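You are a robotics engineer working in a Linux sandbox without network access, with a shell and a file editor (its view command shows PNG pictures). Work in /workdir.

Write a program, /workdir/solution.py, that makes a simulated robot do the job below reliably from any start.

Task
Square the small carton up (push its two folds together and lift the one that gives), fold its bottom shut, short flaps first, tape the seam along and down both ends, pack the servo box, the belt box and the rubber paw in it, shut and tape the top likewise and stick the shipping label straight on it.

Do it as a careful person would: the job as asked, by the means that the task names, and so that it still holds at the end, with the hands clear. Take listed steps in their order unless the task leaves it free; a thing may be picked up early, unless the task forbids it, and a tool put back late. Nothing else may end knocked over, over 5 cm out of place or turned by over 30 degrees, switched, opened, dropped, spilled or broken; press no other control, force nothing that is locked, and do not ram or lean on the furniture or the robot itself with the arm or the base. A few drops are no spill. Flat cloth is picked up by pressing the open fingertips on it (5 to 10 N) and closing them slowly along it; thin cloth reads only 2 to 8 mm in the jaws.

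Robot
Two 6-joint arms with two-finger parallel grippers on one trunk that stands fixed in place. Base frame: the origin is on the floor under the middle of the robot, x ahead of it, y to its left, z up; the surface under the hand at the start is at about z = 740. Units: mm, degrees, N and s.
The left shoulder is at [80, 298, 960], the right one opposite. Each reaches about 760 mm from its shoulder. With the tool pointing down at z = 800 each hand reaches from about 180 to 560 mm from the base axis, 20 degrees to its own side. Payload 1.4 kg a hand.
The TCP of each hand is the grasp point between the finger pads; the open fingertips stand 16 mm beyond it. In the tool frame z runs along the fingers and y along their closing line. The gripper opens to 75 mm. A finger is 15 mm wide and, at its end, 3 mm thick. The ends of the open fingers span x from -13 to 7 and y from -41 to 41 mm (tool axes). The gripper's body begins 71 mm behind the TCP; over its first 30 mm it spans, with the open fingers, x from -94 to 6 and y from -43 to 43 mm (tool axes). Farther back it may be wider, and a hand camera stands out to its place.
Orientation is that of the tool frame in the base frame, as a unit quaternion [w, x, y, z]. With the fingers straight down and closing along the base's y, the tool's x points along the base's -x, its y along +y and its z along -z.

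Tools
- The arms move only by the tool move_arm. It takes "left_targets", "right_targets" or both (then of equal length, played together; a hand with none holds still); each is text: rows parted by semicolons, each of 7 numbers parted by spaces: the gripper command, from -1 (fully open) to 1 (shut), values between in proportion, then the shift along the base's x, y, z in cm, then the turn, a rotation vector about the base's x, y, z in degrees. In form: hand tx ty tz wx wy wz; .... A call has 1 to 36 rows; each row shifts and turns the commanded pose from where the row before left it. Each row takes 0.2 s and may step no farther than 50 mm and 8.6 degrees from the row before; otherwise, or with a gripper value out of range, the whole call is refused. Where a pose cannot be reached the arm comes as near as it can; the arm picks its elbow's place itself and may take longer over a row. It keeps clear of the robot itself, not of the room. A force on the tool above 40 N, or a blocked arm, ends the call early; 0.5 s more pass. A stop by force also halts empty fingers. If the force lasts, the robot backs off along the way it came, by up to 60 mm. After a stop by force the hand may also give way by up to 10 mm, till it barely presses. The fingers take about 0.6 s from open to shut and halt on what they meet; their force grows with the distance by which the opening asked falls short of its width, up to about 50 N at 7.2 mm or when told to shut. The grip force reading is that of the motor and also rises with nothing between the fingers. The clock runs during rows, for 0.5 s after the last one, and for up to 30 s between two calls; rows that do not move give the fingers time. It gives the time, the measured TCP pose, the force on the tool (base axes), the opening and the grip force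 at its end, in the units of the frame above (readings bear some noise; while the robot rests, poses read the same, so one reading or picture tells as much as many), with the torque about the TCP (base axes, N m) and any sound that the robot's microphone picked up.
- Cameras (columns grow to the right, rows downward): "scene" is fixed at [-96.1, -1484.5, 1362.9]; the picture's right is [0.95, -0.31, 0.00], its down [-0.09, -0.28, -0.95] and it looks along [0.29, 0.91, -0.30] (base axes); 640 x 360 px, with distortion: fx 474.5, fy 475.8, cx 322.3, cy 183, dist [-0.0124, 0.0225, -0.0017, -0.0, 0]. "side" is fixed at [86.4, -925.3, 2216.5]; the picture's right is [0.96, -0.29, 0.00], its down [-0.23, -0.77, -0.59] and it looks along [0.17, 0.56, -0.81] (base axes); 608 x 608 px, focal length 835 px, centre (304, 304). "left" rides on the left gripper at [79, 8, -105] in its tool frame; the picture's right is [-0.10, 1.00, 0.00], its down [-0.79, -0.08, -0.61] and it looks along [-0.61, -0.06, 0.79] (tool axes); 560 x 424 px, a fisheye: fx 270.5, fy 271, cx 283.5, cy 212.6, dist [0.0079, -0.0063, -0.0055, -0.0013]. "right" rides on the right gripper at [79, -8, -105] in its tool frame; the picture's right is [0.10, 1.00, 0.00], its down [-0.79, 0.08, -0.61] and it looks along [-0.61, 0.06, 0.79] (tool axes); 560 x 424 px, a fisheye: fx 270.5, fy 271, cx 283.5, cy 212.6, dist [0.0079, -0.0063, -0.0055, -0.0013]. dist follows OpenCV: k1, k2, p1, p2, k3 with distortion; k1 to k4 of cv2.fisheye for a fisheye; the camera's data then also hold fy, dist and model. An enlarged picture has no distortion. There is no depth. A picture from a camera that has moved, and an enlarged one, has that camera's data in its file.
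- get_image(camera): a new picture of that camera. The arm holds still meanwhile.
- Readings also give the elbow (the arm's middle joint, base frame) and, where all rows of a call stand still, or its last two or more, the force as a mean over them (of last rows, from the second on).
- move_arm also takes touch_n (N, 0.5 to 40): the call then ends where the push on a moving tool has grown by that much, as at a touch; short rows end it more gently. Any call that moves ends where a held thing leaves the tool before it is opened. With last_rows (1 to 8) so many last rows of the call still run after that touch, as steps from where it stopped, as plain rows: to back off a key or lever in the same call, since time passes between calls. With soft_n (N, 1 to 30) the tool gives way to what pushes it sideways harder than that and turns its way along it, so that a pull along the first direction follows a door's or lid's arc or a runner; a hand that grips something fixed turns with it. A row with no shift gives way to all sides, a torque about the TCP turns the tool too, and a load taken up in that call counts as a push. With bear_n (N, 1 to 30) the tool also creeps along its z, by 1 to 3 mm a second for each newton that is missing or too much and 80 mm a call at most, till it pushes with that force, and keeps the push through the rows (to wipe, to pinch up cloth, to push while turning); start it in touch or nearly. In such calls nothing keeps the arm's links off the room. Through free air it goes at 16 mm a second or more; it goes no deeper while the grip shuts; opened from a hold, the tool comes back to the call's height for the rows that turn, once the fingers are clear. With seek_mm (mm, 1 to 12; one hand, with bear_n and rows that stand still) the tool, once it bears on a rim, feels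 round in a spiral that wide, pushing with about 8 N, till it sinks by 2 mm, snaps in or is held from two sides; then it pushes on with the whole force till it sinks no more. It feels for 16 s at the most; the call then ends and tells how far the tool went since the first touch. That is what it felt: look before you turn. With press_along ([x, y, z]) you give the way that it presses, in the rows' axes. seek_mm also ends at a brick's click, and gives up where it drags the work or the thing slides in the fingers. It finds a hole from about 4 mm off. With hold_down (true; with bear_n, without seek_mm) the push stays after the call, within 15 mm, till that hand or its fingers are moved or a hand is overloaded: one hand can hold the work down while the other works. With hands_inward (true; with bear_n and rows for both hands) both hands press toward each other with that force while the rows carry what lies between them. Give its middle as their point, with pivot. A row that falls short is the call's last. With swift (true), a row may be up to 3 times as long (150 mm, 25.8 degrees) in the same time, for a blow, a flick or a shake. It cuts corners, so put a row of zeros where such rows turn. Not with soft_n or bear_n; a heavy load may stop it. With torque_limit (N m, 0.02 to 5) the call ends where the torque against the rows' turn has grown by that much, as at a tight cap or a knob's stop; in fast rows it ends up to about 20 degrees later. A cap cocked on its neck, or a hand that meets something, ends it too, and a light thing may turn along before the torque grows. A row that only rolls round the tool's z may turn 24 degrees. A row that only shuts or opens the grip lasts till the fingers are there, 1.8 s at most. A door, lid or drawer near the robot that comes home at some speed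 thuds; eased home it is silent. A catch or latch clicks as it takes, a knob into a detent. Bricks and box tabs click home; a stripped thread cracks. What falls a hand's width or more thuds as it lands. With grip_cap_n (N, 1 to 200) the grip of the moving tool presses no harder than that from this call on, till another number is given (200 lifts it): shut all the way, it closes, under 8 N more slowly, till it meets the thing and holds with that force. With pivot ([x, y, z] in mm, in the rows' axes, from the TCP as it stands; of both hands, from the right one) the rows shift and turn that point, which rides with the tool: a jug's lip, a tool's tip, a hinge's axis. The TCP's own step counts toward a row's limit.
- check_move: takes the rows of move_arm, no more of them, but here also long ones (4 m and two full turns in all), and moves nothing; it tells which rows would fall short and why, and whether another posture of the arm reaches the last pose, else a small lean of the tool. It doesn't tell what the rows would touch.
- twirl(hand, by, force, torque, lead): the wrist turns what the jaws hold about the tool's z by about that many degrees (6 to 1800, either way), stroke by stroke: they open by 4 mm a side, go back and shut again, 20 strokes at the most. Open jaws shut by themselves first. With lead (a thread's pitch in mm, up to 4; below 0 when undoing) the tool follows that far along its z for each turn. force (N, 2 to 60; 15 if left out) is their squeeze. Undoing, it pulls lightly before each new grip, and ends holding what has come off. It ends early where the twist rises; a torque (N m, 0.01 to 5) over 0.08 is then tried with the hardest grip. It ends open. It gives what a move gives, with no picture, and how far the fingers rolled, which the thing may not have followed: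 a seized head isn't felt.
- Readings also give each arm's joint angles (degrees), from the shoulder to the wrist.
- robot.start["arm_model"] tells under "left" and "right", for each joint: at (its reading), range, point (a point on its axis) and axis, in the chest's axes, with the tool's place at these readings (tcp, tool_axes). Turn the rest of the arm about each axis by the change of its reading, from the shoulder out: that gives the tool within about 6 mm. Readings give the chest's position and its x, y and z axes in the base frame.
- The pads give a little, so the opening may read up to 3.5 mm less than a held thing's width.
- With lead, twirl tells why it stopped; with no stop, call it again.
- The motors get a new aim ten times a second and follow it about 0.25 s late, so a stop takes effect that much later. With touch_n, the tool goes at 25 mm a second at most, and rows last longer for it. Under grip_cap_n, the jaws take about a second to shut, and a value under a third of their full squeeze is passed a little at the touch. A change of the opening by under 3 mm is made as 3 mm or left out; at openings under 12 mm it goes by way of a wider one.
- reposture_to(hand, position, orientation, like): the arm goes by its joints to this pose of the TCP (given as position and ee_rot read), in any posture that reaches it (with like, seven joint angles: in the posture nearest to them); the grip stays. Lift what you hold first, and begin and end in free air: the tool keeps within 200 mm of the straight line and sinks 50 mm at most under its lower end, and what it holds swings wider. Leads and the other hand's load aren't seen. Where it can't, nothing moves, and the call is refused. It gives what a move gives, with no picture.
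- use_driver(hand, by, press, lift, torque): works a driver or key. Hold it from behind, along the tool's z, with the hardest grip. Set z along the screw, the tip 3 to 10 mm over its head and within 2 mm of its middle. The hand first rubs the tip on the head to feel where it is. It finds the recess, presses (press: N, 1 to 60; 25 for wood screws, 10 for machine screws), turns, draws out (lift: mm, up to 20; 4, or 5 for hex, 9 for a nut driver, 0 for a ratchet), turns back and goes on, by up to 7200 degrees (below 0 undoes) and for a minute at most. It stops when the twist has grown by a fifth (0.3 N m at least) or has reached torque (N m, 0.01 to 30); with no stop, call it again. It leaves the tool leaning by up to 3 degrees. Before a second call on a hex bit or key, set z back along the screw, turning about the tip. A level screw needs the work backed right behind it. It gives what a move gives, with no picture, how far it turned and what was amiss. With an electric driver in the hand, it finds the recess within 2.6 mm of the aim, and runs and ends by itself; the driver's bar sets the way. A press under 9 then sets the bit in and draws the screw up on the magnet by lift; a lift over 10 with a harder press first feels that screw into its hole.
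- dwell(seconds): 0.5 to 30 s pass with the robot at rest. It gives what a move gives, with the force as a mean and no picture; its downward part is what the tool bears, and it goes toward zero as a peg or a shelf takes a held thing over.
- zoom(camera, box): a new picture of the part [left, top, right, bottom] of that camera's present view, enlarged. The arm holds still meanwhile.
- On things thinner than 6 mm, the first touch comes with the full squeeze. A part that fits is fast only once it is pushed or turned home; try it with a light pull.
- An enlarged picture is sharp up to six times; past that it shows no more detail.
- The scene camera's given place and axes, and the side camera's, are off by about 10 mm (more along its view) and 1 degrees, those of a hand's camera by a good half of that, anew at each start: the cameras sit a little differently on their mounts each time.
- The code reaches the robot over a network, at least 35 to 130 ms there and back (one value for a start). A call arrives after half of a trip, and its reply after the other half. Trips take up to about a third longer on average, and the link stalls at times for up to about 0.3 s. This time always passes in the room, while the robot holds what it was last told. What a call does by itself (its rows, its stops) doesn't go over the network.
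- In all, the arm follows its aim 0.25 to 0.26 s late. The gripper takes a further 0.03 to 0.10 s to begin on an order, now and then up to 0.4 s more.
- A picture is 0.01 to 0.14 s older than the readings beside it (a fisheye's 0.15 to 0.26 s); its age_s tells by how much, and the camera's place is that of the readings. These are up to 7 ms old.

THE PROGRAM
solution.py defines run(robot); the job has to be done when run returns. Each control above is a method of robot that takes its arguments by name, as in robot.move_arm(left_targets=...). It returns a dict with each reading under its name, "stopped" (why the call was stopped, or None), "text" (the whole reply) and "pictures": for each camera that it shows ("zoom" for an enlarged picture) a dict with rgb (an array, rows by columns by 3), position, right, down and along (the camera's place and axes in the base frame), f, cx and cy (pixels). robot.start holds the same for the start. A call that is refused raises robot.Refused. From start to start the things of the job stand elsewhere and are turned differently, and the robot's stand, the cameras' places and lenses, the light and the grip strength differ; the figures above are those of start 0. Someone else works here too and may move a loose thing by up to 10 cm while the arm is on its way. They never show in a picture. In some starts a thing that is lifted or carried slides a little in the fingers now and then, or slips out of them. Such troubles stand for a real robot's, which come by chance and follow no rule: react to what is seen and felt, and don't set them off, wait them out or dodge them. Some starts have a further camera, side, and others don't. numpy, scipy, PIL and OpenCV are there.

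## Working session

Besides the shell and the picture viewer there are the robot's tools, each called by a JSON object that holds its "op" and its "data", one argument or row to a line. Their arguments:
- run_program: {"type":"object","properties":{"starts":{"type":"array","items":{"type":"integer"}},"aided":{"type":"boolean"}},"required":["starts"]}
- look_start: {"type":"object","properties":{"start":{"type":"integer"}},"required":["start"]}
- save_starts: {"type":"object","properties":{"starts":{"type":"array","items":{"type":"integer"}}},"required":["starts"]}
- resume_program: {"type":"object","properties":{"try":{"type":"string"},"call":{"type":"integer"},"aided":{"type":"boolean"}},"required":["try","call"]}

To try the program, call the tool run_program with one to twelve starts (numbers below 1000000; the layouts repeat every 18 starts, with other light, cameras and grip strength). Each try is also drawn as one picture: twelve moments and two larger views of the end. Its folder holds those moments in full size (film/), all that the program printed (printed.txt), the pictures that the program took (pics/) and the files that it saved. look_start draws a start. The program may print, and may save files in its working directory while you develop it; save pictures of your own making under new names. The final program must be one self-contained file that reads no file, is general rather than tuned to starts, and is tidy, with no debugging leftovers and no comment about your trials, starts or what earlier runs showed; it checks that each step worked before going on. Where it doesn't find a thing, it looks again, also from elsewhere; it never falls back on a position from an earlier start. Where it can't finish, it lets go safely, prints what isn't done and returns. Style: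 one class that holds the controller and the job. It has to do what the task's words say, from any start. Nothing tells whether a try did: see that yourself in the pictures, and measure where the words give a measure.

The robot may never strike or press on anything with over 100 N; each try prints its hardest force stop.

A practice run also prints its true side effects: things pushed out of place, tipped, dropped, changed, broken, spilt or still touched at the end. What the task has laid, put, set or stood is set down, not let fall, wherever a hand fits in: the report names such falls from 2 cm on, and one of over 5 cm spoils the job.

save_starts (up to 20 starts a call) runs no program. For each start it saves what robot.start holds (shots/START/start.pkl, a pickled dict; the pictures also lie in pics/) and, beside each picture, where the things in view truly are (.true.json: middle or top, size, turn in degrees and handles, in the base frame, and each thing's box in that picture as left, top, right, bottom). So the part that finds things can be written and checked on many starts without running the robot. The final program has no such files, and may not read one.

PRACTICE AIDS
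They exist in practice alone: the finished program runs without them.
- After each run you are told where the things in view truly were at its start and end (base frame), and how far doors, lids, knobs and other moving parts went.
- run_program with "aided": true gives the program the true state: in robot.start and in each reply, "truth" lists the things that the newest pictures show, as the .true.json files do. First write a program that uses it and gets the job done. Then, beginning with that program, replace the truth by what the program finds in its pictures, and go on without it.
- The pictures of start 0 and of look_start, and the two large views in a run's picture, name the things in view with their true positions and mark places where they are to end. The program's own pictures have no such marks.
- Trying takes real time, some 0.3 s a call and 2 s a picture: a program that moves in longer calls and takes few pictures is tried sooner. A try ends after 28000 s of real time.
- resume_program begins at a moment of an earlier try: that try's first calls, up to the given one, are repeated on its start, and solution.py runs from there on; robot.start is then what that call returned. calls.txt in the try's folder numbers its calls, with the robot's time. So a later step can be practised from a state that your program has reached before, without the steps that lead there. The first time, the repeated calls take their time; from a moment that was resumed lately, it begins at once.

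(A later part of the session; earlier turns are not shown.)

```bash
cd /workdir; ls; wc -l src/*.py
```

```text
c.py
dev.py
devx.py
dry.py
dryx.py
geo.py
lib.py
m.sh
mk.py
mont.py
n.sh
off.py
old
pics
runs
shots
solution.py
src
start0
sub.py
t1.py
t10.py
t11.py
t12.py
t13.py
t14.py
t2.py
t3.py
t4.py
t5.py
t6.py
t7.py
t8.py
t9.py
top.py
txt.py
v
x1.py
x2.py
   82 src/a_head.py
  280 src/b_math.py
  292 src/c_shapes.py
  279 src/d_arm.py
  212 src/e_see.py
  705 src/f_job.py
 1850 total
```

```bash
cd /workdir; cat src/a_head.py src/b_math.py src/c_shapes.py
```

```text
"""Make up, pack, tape and label a small carton with a two-armed robot.

The arms are soft and read their poses some millimetres wrong. So the job begins with a survey, in which
the hand cameras calibrate the arms and map the table. From then on each step looks, acts and looks again.
Units are mm, degrees and N, and places are given in the base frame unless they say otherwise.
"""
from collections import namedtuple
from types import SimpleNamespace

import cv2
import numpy as np
from scipy.linalg import block_diag
from scipy.spatial.distance import cdist
from scipy.spatial.transform import Rotation

X, Y, Z = np.eye(3)
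ZERO = np.zeros(3)
TABLE = 740.0

# The robot
HANDS = ('left', 'right')
SIDE = {'left': -1, 'right': 1}
OTHER = {'left': 'right', 'right': 'left'}
SHOULDER = {'left': np.array([60.0, 300, 960]), 'right': np.array([60.0, -300, 960])}
SHOULDER_LINK, UPPER_ARM, FOREARM, WRIST_LINK, ELBOW_BEND = 20.0, 264.0, 252.25, 74.0, 13.76
WRIST_TO_TCP = np.array([44.0, 0, 166.3])
JOINT_RANGE = np.array([[-148, 173], [-88, 118], [ELBOW_BEND + 19, 175], [-88, 88], [2, 178], [-118, 118]])
STIFFNESS = np.array([80, 80, 80, 11.5, 11.5, 11.5])    # N m per radian at the motors
PLAY = np.array([0, 0.04, 0.12, 0.35, 1.0, 0])          # degrees per N m that the motors do not read
HOME = np.array([-10, 12, 95, 68, 90, -10])
OPEN, SHUT = 75.0, 0.0
TIP = np.array([0, 0, 16.0])
CAMERA = np.array([79.0, 0, -105])
GAZE = np.array([-0.3, 0, 0.954])                       # the line of sight that the fingers leave free
SURVEY_JOINTS = np.array([[0, 19, 106, 49, 131, -84], [27, 15, 119, 1, 99, -86], [24, 42, 60, 77, 78, -93],
                          [31, 40, 89, 76, 144, -101], [62, 14, 131, 62, 143, 3], [51, 31, 78, 72, 93, 103],
                          [19, 26, 93, 52, 53, 77], [-6, 16, 107, 56, 49, 78], [-31, 10, 140, -15, 43, 101]])

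MAP_STEP = 5.0
MAP_X, MAP_Y = np.arange(150, 800, MAP_STEP), np.arange(-780, 500, MAP_STEP)

# The carton: inner size, the heights of its walls (the short ones are lower), its flaps and the tape's width
LENGTH, WIDTH, CARD, FLAP, TAPE = 220.0, 150.0, 3.5, 76.0, 48.0
HINGES = np.array([44.0, 44, 48, 48])    # from the middle of the walls at -x, +x, -y and +y
CREASE_MOMENTS = (300.0, 300, 420, 420)    # N mm
SHORT, LONG = (0, 1), (3, 2)    # the flaps that the left and the right hand fold

# The tape gun as it lies on its side, with x from its handle to its roller
HUB = np.array([37.0, 11, 29])
HANDLE = np.array([-90.0, -15, 29])
ROLLER = np.array([143.0, -45, 29])
GUN_CENTRE, GUN_WEIGHT = np.array([15.0, -5, 26]), 5.0

# The things to pack lie on a board about as thick as the carton's floor, and the label on a feeder
BOARD, FEEDER = TABLE + 8, TABLE + 75
LABEL_Y = -28.0    # where the label goes, from the seam

SURE = 0.16    # the least score at which a fit of the carton's edges is believed

# The carton's heading while it is folded and taped, and while it is packed
WORK_YAW, PACK_YAW = -39.0, -132.0

Pose = namedtuple('Pose', 'p R')
Box = namedtuple('Box', 'p R half')
# The tool's point `tip` is to be at p and to exert force and moment there; along `gives` it goes where the work lets it.
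Aim = namedtuple('Aim', 'p R tip force moment gives', defaults=(TIP, ZERO, ZERO, ZERO))

# The carton's middle and heading, the angle between its walls, the fold of the flaps at the end that is worked on,
# whether it lies on a long wall, whether its other end is shut, and whether the end that is worked on is taped.
Carton = namedtuple('Carton', 'x y yaw wall flaps lying shut taped', defaults=(False,))
# A thing's parts for many guesses at once: their middles, their half axes as columns, and which of them are round.
Solids = namedtuple('Solids', 'centres halves round')

# A small thing: the measure of its colour and the levels of that to try, its size, and its corners for a size.
Thing = namedtuple('Thing', 'name measure levels size corners')
# Where a thing was seen: the frame of its underside, and its size as it lies.
Sight = namedtuple('Sight', 'p R size')
# Where a thing goes in the carton, how far from its middle it is gripped, and how the tool leans along and across it.
Berth = namedtuple('Berth', 'x y offset lean tilt')

TRUNK_BEAM = Box(np.array([60.0, 0, 821]), np.eye(3), np.array([100, 400, 36]))


# ---------------------------------------------------------------------------------------------------- geometry

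def vec(*values):
    return np.array(values, float)


def stack(*parts):
    """Join arrays of like or broadcastable shape along a new last axis."""
    return np.stack(np.broadcast_arrays(*parts), -1).astype(float)


def norm(v):
    return np.linalg.norm(v, axis=-1)


def unit(v):
    return v / (norm(v)[..., None] + 1e-12)


def dot(a, b):
    return (a * b).sum(-1)


def sind(angle):
    return np.sin(np.radians(angle))


def cosd(angle):
    return np.cos(np.radians(angle))


def atand(y, x):
    return np.degrees(np.arctan2(y, x))


def wrap(angle, period=360):
    return (angle + period / 2) % period - period / 2


def heading(angle):
    return stack(cosd(angle), sind(angle), 0)


def mix(a, b, angle):
    """The direction that lies `angle` from a toward b, which is square to it."""
    return cosd(angle)[..., None] * a + sind(angle)[..., None] * b


def spin(axis, angle):
    return turned(np.outer(angle, unit(axis))).reshape(np.shape(angle) + (3, 3))


def turned(rotation_vector):
    return Rotation.from_rotvec(rotation_vector, degrees=True).as_matrix()


def rotvec(R):
    return Rotation.from_matrix(R).as_rotvec(degrees=True)


def axes(z, x):
    """The orientation with this z axis whose x axis is nearest to x."""
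    z = unit(z)
    x = unit(x - z * dot(x, z)[..., None])
    return stack(x, np.cross(z, x), z)


def jaw_axes(z, closing, camera_side):
    """The tool orientation with its fingers along z, closing along that line, the camera toward that side."""
    x = np.cross(closing, z)
    return axes(z, x if x @ camera_side > 0 else -x)


def on_table(x, y, yaw):
    return Pose(vec(x, y, TABLE), spin(Z, yaw))


def at(frame, x, y, z):
    return frame.p + stack(x, y, z) @ frame.R.T


def way(frame, x, y, z):
    return frame.R @ vec(x, y, z)


def local(frame, points):
    return (points - frame.p) @ frame.R


def yaw_of(frame):
    return atand(frame.R[1, 0], frame.R[0, 0])


def grid(*ranges):
    """All combinations of the given values, one in each row."""
    return stack(*np.meshgrid(*ranges, indexing='ij')).reshape(-1, len(ranges))


def box_gap(box, centres, radii):
    """How far the nearest of some spheres is from a box."""
    beyond = np.abs(local(box, centres)) - box.half
    return (norm(np.maximum(beyond, 0)) + np.minimum(beyond.max(-1), 0) - radii).min(-1)


# -------------------------------------------------------------------------------------------------- kinematics

def forward(hand, q):
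    """The tool's pose and each joint's place and axis at the joint angles q, for one posture or many."""
    side = SIDE[hand]
    turn, shoulder, elbow, pitch, swing, roll = np.moveaxis(np.asarray(q, float), -1, 0)
    out, across = heading(side * turn), heading(side * turn + 90)
    first = SHOULDER[hand] + 0 * out
    second = first + SHOULDER_LINK * out
    third = second + UPPER_ARM * mix(Z, out, shoulder)
    fourth = third + FOREARM * mix(Z, out, shoulder + elbow - ELBOW_BEND)
    last_link = mix(Z, out, shoulder + elbow + pitch)
    wrist = fourth + WRIST_LINK * last_link
    hinge = np.cross(across, last_link)
    z = mix(last_link, across, side * (90 - swing))
    x = mix(hinge, np.cross(z, hinge), side * roll)
    R = stack(x, np.cross(z, x), z)
    places = np.stack([first, second, third, fourth, wrist, wrist], -2)
    directions = np.stack([side * Z + 0 * out, across, across, across, side * hinge, side * z], -2)
    return Pose(wrist + R @ WRIST_TO_TCP, R), places, directions


def inverse(hand, pose):
    """The joint angles for one tool pose or many, and the degrees that are left to the nearest limit."""
    side = SIDE[hand]
    x, z = pose.R[..., 0], pose.R[..., 2]
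    wrist = pose.p - pose.R @ WRIST_TO_TCP - SHOULDER[hand]
    turn = atand(wrist[..., 1], wrist[..., 0])
    out, across = heading(turn), heading(turn + 90)
    slope = atand(dot(z, out), z[..., 2]) % 360
    last_link = mix(Z, out, slope)
    span = wrist - WRIST_LINK * last_link - SHOULDER_LINK * out
    cosine = (dot(span, span) - UPPER_ARM ** 2 - FOREARM ** 2) / (2 * UPPER_ARM * FOREARM)
    bend = np.degrees(np.arccos(np.clip(cosine, -1, 1)))
    shoulder = atand(dot(span, out), span[..., 2]) - atand(FOREARM * sind(bend), UPPER_ARM + FOREARM * cosd(bend))
    hinge = np.cross(across, last_link)
    q = stack(side * turn, shoulder, bend + ELBOW_BEND, slope - shoulder - bend - ELBOW_BEND,
              90 - side * atand(dot(z, across), dot(z, last_link)), side * atand(dot(np.cross(hinge, x), z), dot(hinge, x)))
    margin = np.minimum(q - JOINT_RANGE[:, 0], JOINT_RANGE[:, 1] - q).min(-1)
    return q, margin - 500 * np.maximum(cosine - 1, 0)


def shifted(hand, pose, change):
    """The pose that results when the joints turn by change(tool pose, joint places, joint axes)."""
    q = inverse(hand, pose)[0]
    before, places, directions = forward(hand, q)
    after = forward(hand, q + change(before, places, directions))[0]
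    return Pose(pose.p + after.p - before.p, after.R @ before.R.T @ pose.R)


def droop(tool, places, directions):
    """The degrees by which each joint gives under the arm's own weight, unseen by its motor."""
    centres = [places[1:3].mean(0), places[2:4].mean(0), places[3], places[4], at(tool, -44, 0, -100)]
    moments = np.cross(np.array(centres) - places[:, None], -9.81e-3 * Z)
    return PLAY * dot(np.triu(np.tile([1.0, 1.0, 0.4, 0.35, 0.8], (6, 1)), -1), dot(moments, directions[:, None]))


def loaded(hand, pose, point, force, moment):
    """The pose to command so that the soft arm, standing at `pose`, exerts a force at `point` and a moment."""
    def wind_up(_, places, directions):
        return np.degrees(dot(directions, np.cross(point - places, force) / 1000 + moment) / STIFFNESS)
    return shifted(hand, pose, wind_up)


def arm_spheres(hand, q, opening, load=()):
    """Centres and radii of spheres that cover an arm, its hand and the load's spheres (in tool axes)."""
    tool, places, directions = forward(hand, q)
    fingers = [(x, side * (opening / 2 + y), z, r) for side in (-1, 1) for x, y, z, r in
               ((1, 2, 10, 7), (-3, 4, -5, 11), (-7, 8, -25, 16), (-8, 14, -50, 17), (-38, 10, -50, 17))]
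    body = [(x, y, -84, 22) for x in (-74, -44, -14) for y in (-30, 0, 30)]
    rest = [(-44, 0, -122, 34), (15, 0, -112, 12), (48, 0, -112, 12), (84, -8 * SIDE[hand], -112, 19)]
    held = np.array(fingers + body + rest + list(load), float)
    centres = [tool.p[..., None, :] + held[:, :3] @ np.swapaxes(tool.R, -1, -2)]
    for joint, count in ((1, 6), (2, 7), (3, 3)):
        share = np.linspace(0, 1, count)[:, None]
        centres.append((1 - share) * places[..., [joint], :] + share * places[..., [joint + 1], :])
    centres.append(places[..., [4], :] - 45 * SIDE[hand] * directions[..., [4], :])
    return np.concatenate(centres, -2), np.r_[held[:, 3], np.full(17, 38.0)]


# ----------------------------------------------------------------------------------------------------- cameras

def distort(lens, angle):
    k, square = lens.dist, angle * angle
    return 1 + square * (k[0] + square * (k[1] + square * (k[2] + square * k[3])))


def pixels(lens, points):
    """Where a fisheye lens shows points that are given in its own axes."""
    radius = np.hypot(points[..., 0], points[..., 1]) + 1e-9
    angle = np.arctan2(radius, points[..., 2])
    return points[..., :2] * (angle * distort(lens, angle) / radius)[..., None] * lens.focal + lens.centre


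def bearings(lens, uv):
    """The directions, in the camera's own axes, in which pixels look."""
    flat = (uv - lens.centre) / lens.focal
    angle = radius = norm(flat) + 1e-9
    for _ in range(6):
        angle = radius / distort(lens, angle)
    return stack(*np.moveaxis(flat, -1, 0) * np.sin(angle) / radius, np.cos(angle))


def project(view, points):
    return pixels(view, local(view, points))


def on_level(view, uv, height):
    """The points at the given height that pixels show."""
    rays = bearings(view, uv) @ view.R.T
    return view.p + rays * ((height - view.p[2]) / rays[..., 2:])


def sample(image, uv):
    """An image's values at any array of pixel places; zero outside it."""
    flat = uv.reshape(-1, 2).astype(np.float32)
    padded = np.pad(flat, ((0, -len(flat) % 512), (0, 0))).reshape(-1, 512, 2)
    values = cv2.remap(image, padded, None, cv2.INTER_LINEAR)
    return values.reshape(-1, *image.shape[2:])[:len(flat)].reshape(uv.shape[:-1] + image.shape[2:])


def feature_tracks(views):
    """Lists of (view number, pixel) that show one and the same feature."""
    sift = cv2.SIFT_create(2000, contrastThreshold=0.012)
    found = []
    for view in views:
        keys, looks = sift.detectAndCompute(cv2.cvtColor(view.rgb, cv2.COLOR_RGB2GRAY), view.clear)
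        uv = np.array([key.pt for key in keys]) - 0.25
        found.append((uv, np.sqrt(looks / looks.sum(1, keepdims=True)), bearings(view, uv)))
    parent = {}

    def root(item):
        while parent.setdefault(item, item) != item:
            item = parent[item]
        return item

    for i, (_, looks_i, rays_i) in enumerate(found):
        for j, (_, looks_j, rays_j) in enumerate(found[:i]):
            likeness = looks_i @ looks_j.T
            planes = np.cross(unit(views[i].p - views[j].p), rays_i @ views[i].R.T)
            likeness[np.abs(planes @ views[j].R @ rays_j.T) > 0.15] = 0
            a, b = np.arange(len(likeness)), likeness.argmax(1)
            best, mutual = likeness[a, b], likeness.argmax(0)[b] == a
            likeness[a, b] = 0
            keep = mutual & (1 - best < 0.6 * (1 - likeness.max(1)))
            a, b = a[keep], b[keep]
            if len(a) < 12:
                continue
            agree = cv2.findEssentialMat(rays_i[a, :2] / rays_i[a, 2:], rays_j[b, :2] / rays_j[b, 2:], np.eye(3),
                                         cv2.RANSAC, 0.999, 1 / views[i].focal[0])[1]
            if agree is not None and agree.sum() >= 12:
                for m, n in zip(a[agree.ravel() > 0], b[agree.ravel() > 0]):
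                    parent[root((i, m))] = root((j, n))
    tracks = {}
    for item in list(parent):
        tracks.setdefault(root(item), []).append(item)
    return [[(i, found[i][0][k]) for i, k in track] for track in tracks.values()
            if len({i for i, _ in track}) == len(track)]


def sum_by(index, values, count):
    total = np.zeros((count,) + values.shape[1:])
    np.add.at(total, index, values)
    return total


def triangulate(eyes, rays, point_of, count):
    """The points where bundles of rays meet, and which of them lie sensibly in front of their cameras."""
    square = np.eye(3) - rays[:, :, None] * rays[:, None, :]
    points = np.linalg.solve(sum_by(point_of, square, count) + 1e-9 * np.eye(3),
                             sum_by(point_of, square @ eyes[..., None], count))[..., 0]
    seen = points[point_of] - eyes
    wrong = (dot(unit(seen), rays) < 0.95) | (norm(seen) < 120) | (norm(seen) > 4000)
    return points, np.bincount(point_of, wrong, count) == 0


# ------------------------------------------------------------------------------------------ shapes in pictures

def tint_of(rgb):
    """Log brightness, log red over green and log green over blue: the last two hardly change in shadow."""
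    red, green, blue = np.moveaxis(np.log(cv2.GaussianBlur(rgb.astype(np.float32), (0, 0), 0.9) + 10), -1, 0)
    return stack((red + green + blue) / 3, red - green, green - blue).astype(np.float32)


def ramp(value, low, high):
    """From -1 at `low` to 1 at `high`, and no farther."""
    return np.clip(2 * (value - low) / (high - low) - 1, -1, 1)


def warmth(tint):
    return tint[..., 1] + tint[..., 2]


def rosiness(tint):
    return tint[..., 1] - tint[..., 2]


def looks_card(tint):
    """These tests tell from -1 to 1 how well a tint, less the table's own, fits a material."""
    return np.minimum(ramp(warmth(tint), -0.05, 0.15), ramp(rosiness(tint), 0.4, 0.2))


def looks_brown(tint):
    return np.minimum(ramp(warmth(tint), -0.3, -0.12), ramp(np.abs(rosiness(tint)), 0.45, 0.25))


def looks_red(tint):
    return ramp(rosiness(tint), 0.3, 0.7)


def blueness(tint):
    return -tint[..., 2]


def blackness(tint):
    return -tint[..., 0] - 3 * np.maximum(np.abs(rosiness(tint) - 0.05) - 0.15, 0)


def whiteness(tint):
    return tint[..., 0] - np.maximum(warmth(tint) + 0.25, 0)


def edge_maps(view):
    """For eight directions across an edge, how clear such an edge is at each pixel, from 0 to 1."""
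    du, dv = (cv2.Sobel(view.tint * np.float32([1, 3, 3]), -1, *order) for order in ((1, 0), (0, 1)))
    uu, uv, vv = dot(du, du), dot(du, dv), dot(dv, dv)
    total = uu + vv + 1e-9
    peak = cv2.dilate(total, np.ones((3, 3))) + 5 * np.median(total[view.clear > 0])
    strength = np.where(view.clear > 0, total / peak, 0)
    return [(strength * ((uu * cosd(a) ** 2 + uv * sind(2 * a) + vv * sind(a) ** 2) / total) ** 3).astype(np.float32)
            for a in np.arange(8) * 22.5]


def blurred_edges(views, blur):
    for view in views:
        view.edges = getattr(view, 'edges', None) or edge_maps(view)
    return [np.vstack([cv2.GaussianBlur(edges, (0, 0), blur) for edges in view.edges]) for view in views]


def outline(solids):
    """Samples along the edges of one set of solids: their part, and their place and direction in its half axes."""
    samples = []
    for part, (halves, is_round) in enumerate(zip(solids.halves, solids.round)):
        size = 2 * norm(halves.T)
        if is_round:
            angles = np.linspace(0, 360, int(size[0] / 3), endpoint=False)
            samples += [(part, heading(angle) + Z, heading(angle + 90)) for angle in angles]
            continue
        for axis in np.flatnonzero(size > 8):
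            count = int(size[axis] / 14) + 2
            samples += [(part, np.roll(place, axis), np.eye(3)[axis])
                        for place in grid((2 * np.arange(count) + 1) / count - 1, (-1, 1), (-1, 1))]
    return tuple(map(np.array, zip(*samples)))


def spots(solids, parts, places):
    return solids.centres[..., parts, :] + np.einsum('...nij,nj->...ni', solids.halves[..., parts, :, :], places)


def unhidden(solids, points, eye):
    """Which points none of the solids hides from the eye."""
    into = np.linalg.inv(solids.halves * np.where(solids.round[:, None], (0.8, 0.8, 1), 1)[:, None])
    start = np.einsum('bij,nbj->nbi', into, (points + 0.5 * unit(eye - points))[:, None] - solids.centres)
    along = np.einsum('bij,nj->nbi', into, eye - points) + 1e-9
    ends = np.sort([(-0.999 - start) / along, (0.999 - start) / along], axis=0)
    return ~(np.maximum(ends[0].max(-1), 0) < ends[1].min(-1)).any(-1)


def edge_score(views, maps, shape, about):
    """A function that tells for guesses near `about` how well the shape's edges lie on edges in the views.

    Also returns on how many samples it is based.
    """
    solids = shape(about)
    parts, places, directions = outline(solids)
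    points = spots(solids, parts, places)
    onward = points + unit(np.einsum('nij,nj->ni', solids.halves[parts], directions))
    shown = []
    for view, image in zip(views, maps):
        uv = project(view, points)
        seen = unhidden(solids, points, view.p) & (sample(view.clear, uv) > 0)
        du, dv = (project(view, onward) - uv)[seen].T
        rows = np.round(atand(du, -dv) / 22.5) % 8 * len(view.clear)
        shown.append((view, image, seen, stack(0, rows)))
    count = max(10, sum(seen.sum() for _, _, seen, _ in shown))

    def score(guesses):
        everywhere = spots(shape(guesses), parts, places)
        total = sum(sample(image, np.clip(project(view, everywhere[..., seen, :]), 0, np.flip(view.clear.shape) - 1)
                           + shift).sum(-1) for view, image, seen, shift in shown if seen.any())
        return (total + np.zeros(guesses.shape[:-1])) / count
    return score, count


def colour_score(views, images, shape, about):
    """A function that tells for guesses how well the shape's parts lie on its colour in the views."""
    halves = shape(about).halves
    inner = np.array([[0.7, 0.7, 0.7], [-0.7, -0.7, 0.7], [0.7, -0.7, -0.7], [-0.7, 0.7, -0.7], [0, 0, 0]])
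    parts, places = np.repeat(np.arange(len(halves)), len(inner)), np.tile(inner, (len(halves), 1))

    def score(guesses):
        points = spots(shape(guesses), parts, places)
        return np.mean([sample(image, project(view, points)).mean(-1) for view, image in zip(views, images)], 0)
    return score


def placed(solids, origin, R):
    centres, halves, is_round = solids
    return Solids(origin[..., None, :] + centres @ np.swapaxes(R, -1, -2), R[..., None, :, :] @ halves, np.array(is_round))


def blocks(*parts):
    """Upright solids from rows of middle, size and roundness."""
    return Solids(np.array([part[0] for part in parts], float), np.array([np.diag(part[1]) / 2 for part in parts]),
                  np.array([part[2] for part in parts]))


def standing(solids):
    """The shape of a rigid thing as a function of its x, y, yaw and height above the table."""
    return lambda guess: placed(solids, stack(guess[..., 0], guess[..., 1], TABLE + guess[..., 3]), spin(Z, guess[..., 2]))


GUN_RED = ((HANDLE, (126, 22, 34), False), (HUB, (73, 73, 52), True))
GUN = blocks(*GUN_RED, (HUB, (106, 106, 48), True), (ROLLER, (24, 24, 50), True))
GUN_SPHERES = np.array([[-135, -15, 29, 24], [-100, -15, 29, 24], [-20, -15, 29, 30], [37, 11, 29, 60],
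                        [95, -25, 29, 36], [140, -42, 29, 30]], float)


def gun_grip(x, z, lean, camera_side):
    """The gun's pose in tool axes when its handle is gripped at x and z from above, leaning toward the roller."""
    R = axes(mix(-Z, X, lean), camera_side).T
    return Pose(-R @ vec(x, HANDLE[1], z), R)


CARRY_GRIP, TAPE_GRIP = gun_grip(-58, 22, 30, -X), gun_grip(-42, 22, 15, X)


FLAT = Carton(0, 0, 0, 2.0, np.zeros(4), True, False)
SHEET_RIM = np.vstack([grid(np.linspace(-185, 185, 19), (-124, 124), 0), grid((-185, 185), np.linspace(-104, 104, 11), 0)])


def carton_shape(carton):
    """The carton's walls, working flaps, other flaps and tapes as a function of x, y, yaw, wall angle and four folds."""
    def shape(guess):
        wall, folds = guess[..., 3], guess[..., 4:]
        across = heading(wall)
        along = X + 0 * across
        runs = np.stack([across, across, along, along], -2)
        outward = np.stack([heading(wall + 90), heading(wall - 90), 0 * along - Y, 0 * along + Y], -2)
        middles = np.stack([-LENGTH * along, LENGTH * along, -WIDTH * across, WIDTH * across], -2) / 2 + CARD / 2 * outward
        spans = vec(WIDTH, WIDTH, LENGTH, LENGTH)[:, None] / 2
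        centres, halves = [middles], [stack(runs * spans, outward * CARD / 2, HINGES[:, None] * Z)]
        for end, angles in ((Z, folds), (-Z, 0 * folds + 90 * carton.shut)):
            centres.append(middles + HINGES[:, None] * end + FLAP / 2 * mix(end, -outward, angles))
            halves.append(stack(runs * (spans - 3), CARD / 2 * mix(outward, end, angles), FLAP / 2 * mix(end, -outward, angles)))
        for end in [Z] * carton.taped + [-Z] * carton.shut:
            centres.append(0 * along[..., None, :] + (HINGES[-1] + CARD / 2 - 21) * end)
            halves.append(stack((LENGTH / 2 + CARD + 1) * along, TAPE / 2 * across, 22 * Z)[..., None, :, :])
        height = CARD + WIDTH / 2 * sind(wall) if carton.lying else middle_height(carton)
        return placed((np.concatenate(centres, -2), np.concatenate(halves, -3), [False] * (9 + len(centres))),
                      stack(guess[..., 0], guess[..., 1], TABLE + height), spin(Z, guess[..., 2]) @ spin(X, 90 * carton.lying))
    return shape


def middle_height(carton):
    """How high the middle of the standing carton's walls is above the table."""
    return HINGES[-1] + (CARD / 2 if carton.shut else FLAP)


def carton_numbers(carton):
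    return np.r_[carton[:4], carton.flaps].astype(float)


def carton_frame(carton):
    return on_table(carton.x, carton.y, carton.yaw)


def carton_box(carton):
    frame, solids = carton_frame(carton), carton_shape(carton)(carton_numbers(carton))
    corners = local(frame, solids.centres[:, None] + grid(*[(-1, 1)] * 3) @ solids.halves.transpose(0, 2, 1)).reshape(-1, 3)
    return Box(at(frame, *(corners.min(0) + corners.max(0)) / 2), frame.R, np.ptp(corners, axis=0) / 2)



def crease(carton, flap):
    """The middle of the crease of a flap, with the x axis pointing into the carton and z out of its open end."""
    solids = carton_shape(carton)(carton_numbers(carton))
    _, outward, end = solids.halves[flap].T
    return Pose(solids.centres[flap] + end, axes(end, -outward))


def square_frame(carton):
    """The frame on the table that best fits a standing carton whose corners are not quite square."""
    return on_table(carton.x, carton.y, carton.yaw + (carton.wall - 90) / 2)


def top_of(carton):
    """How high the shut end of the standing carton is above the table."""
    return middle_height(carton) + HINGES[-1] + CARD


def tape_shown(view, carton):
    """For places along the seam and down both end walls: 1 where a view shows tape, -1 where it shows none, else 0."""
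    frame, end = square_frame(carton), LENGTH / 2 + CARD
    run = np.r_[-end - 30, -end - 15, np.linspace(-100, 100, 9), end + 15, end + 30][:, None]
    points = at(frame, np.clip(run, -end, end), vec(-42, -8, 8, 42), top_of(carton) - np.maximum(np.abs(run) - end, 0))
    normals = np.where(np.abs(run) > end, np.sign(run) * frame.R[:, 0], Z)
    uv = project(view, points)
    in_view = (sample(view.clear, uv) > 0).all(-1) & (dot(unit(view.p - points[:, 1]), normals) > 0.2)
    return in_view * np.sign(warmth(sample(view.tint, uv)) @ vec(-0.5, 0.5, 0.5, -0.5) - 0.12)


def block_corners(length, width, height):
    return grid((-length / 2, length / 2), (-width / 2, width / 2), (0, height))


DOME = np.vstack([radius * heading(np.arange(0, 360, 20)) + z * Z for radius, z in ((21, 2), (22, 11), (17, 24), (8, 31))])
SERVO = Thing('servo box', rosiness, np.arange(0.2, 1, 0.1), (62, 44, 32), block_corners)
BELT = Thing('belt box', blueness, np.arange(0.1, 0.9, 0.08), (90, 40, 26), block_corners)
PAW = Thing('rubber paw', blackness, np.arange(-5, -2.6, 0.12), (44, 44, 33), lambda *size: DOME)
LABEL = Thing('label', whiteness, np.arange(4.2, 5.6, 0.08), (114, 76, 0), block_corners)
BERTHS = {'servo box': Berth(22, -28, 0, -15, 0), 'belt box': Berth(3, 34, 19, -15, 12), 'rubber paw': Berth(-36, -26, 0, 20, 0)}
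COMPASS = heading(np.arange(0, 360, 15))


def fit_outline(view, rim, corners):
    """Lay the shadow that corners cast from the eye over a blob's rim, both in one level plane.

    The corners are given relative to that plane. Returns the x, y and yaw that fit best, and the mean miss.
    """
    yaws = np.arange(-90, 90, 0.5 if np.ptp(corners[:, 2]) == 0 else 3)
    turned_corners, places = corners @ spin(Z, -yaws), np.tile((rim.min(0) + rim.max(0)) / 2, (len(yaws), 1))
    reach, weight = (rim @ COMPASS.T).max(0), 1
    for _ in range(4):
        rays = places[:, None] + turned_corners - view.p
        miss = reach - ((view.p + rays * (rim[0, 2] - view.p[2]) / rays[..., 2:]) @ COMPASS.T).max(1)
        places += 2 * (weight * miss) @ COMPASS / np.sum(weight + 0 * miss, -1, keepdims=True)
        weight = 1 / (1 + (miss / 4) ** 2)
    misses = np.minimum(np.abs(miss), 6).mean(-1)
    return (*places[misses.argmin(), :2], yaws[misses.argmin()], misses.min())


def blobs_like(view, thing, size, base, tint):
    """Rows of x, y, yaw and miss for all blobs, at all levels of its colour, that are about as large as a thing."""
    measure = np.where(view.clear > 0, thing.measure(tint), -np.inf)
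    corners, fits = thing.corners(*size) - size[2] / 2 * Z, [(0, 0, 0, 6)]
    for level in thing.levels:
        mask = cv2.morphologyEx((measure > level).astype(np.uint8), cv2.MORPH_CLOSE, np.ones((3, 3)))
        for contour in cv2.findContours(mask, cv2.RETR_LIST, cv2.CHAIN_APPROX_SIMPLE)[0]:
            rim = on_level(view, cv2.convexHull(contour)[:, 0], base + size[2] / 2)
            if 0.6 < cv2.contourArea(rim[:, :2].astype(np.float32)) / size[0] / size[1] < 2.4:
                fits.append(fit_outline(view, rim, corners))
    return np.array(fits)


def on_map(field, points):
    return sample(field, stack(points[..., 1] - MAP_Y[0], points[..., 0] - MAP_X[0]) / MAP_STEP)


def spread_over(places, points):
    """Points of a thing on the table, for each of many rows of its x, y and yaw."""
    return stack(places[..., :1], places[..., 1:2], TABLE) + points @ np.swapaxes(spin(Z, places[..., 2]), -1, -2)


def distances(mask):
    """For each cell of a map, how far it is to the nearest cell outside the mask."""
    return MAP_STEP * np.maximum(cv2.distanceTransform(mask, cv2.DIST_L2, 5) - 0.5, 0)
```

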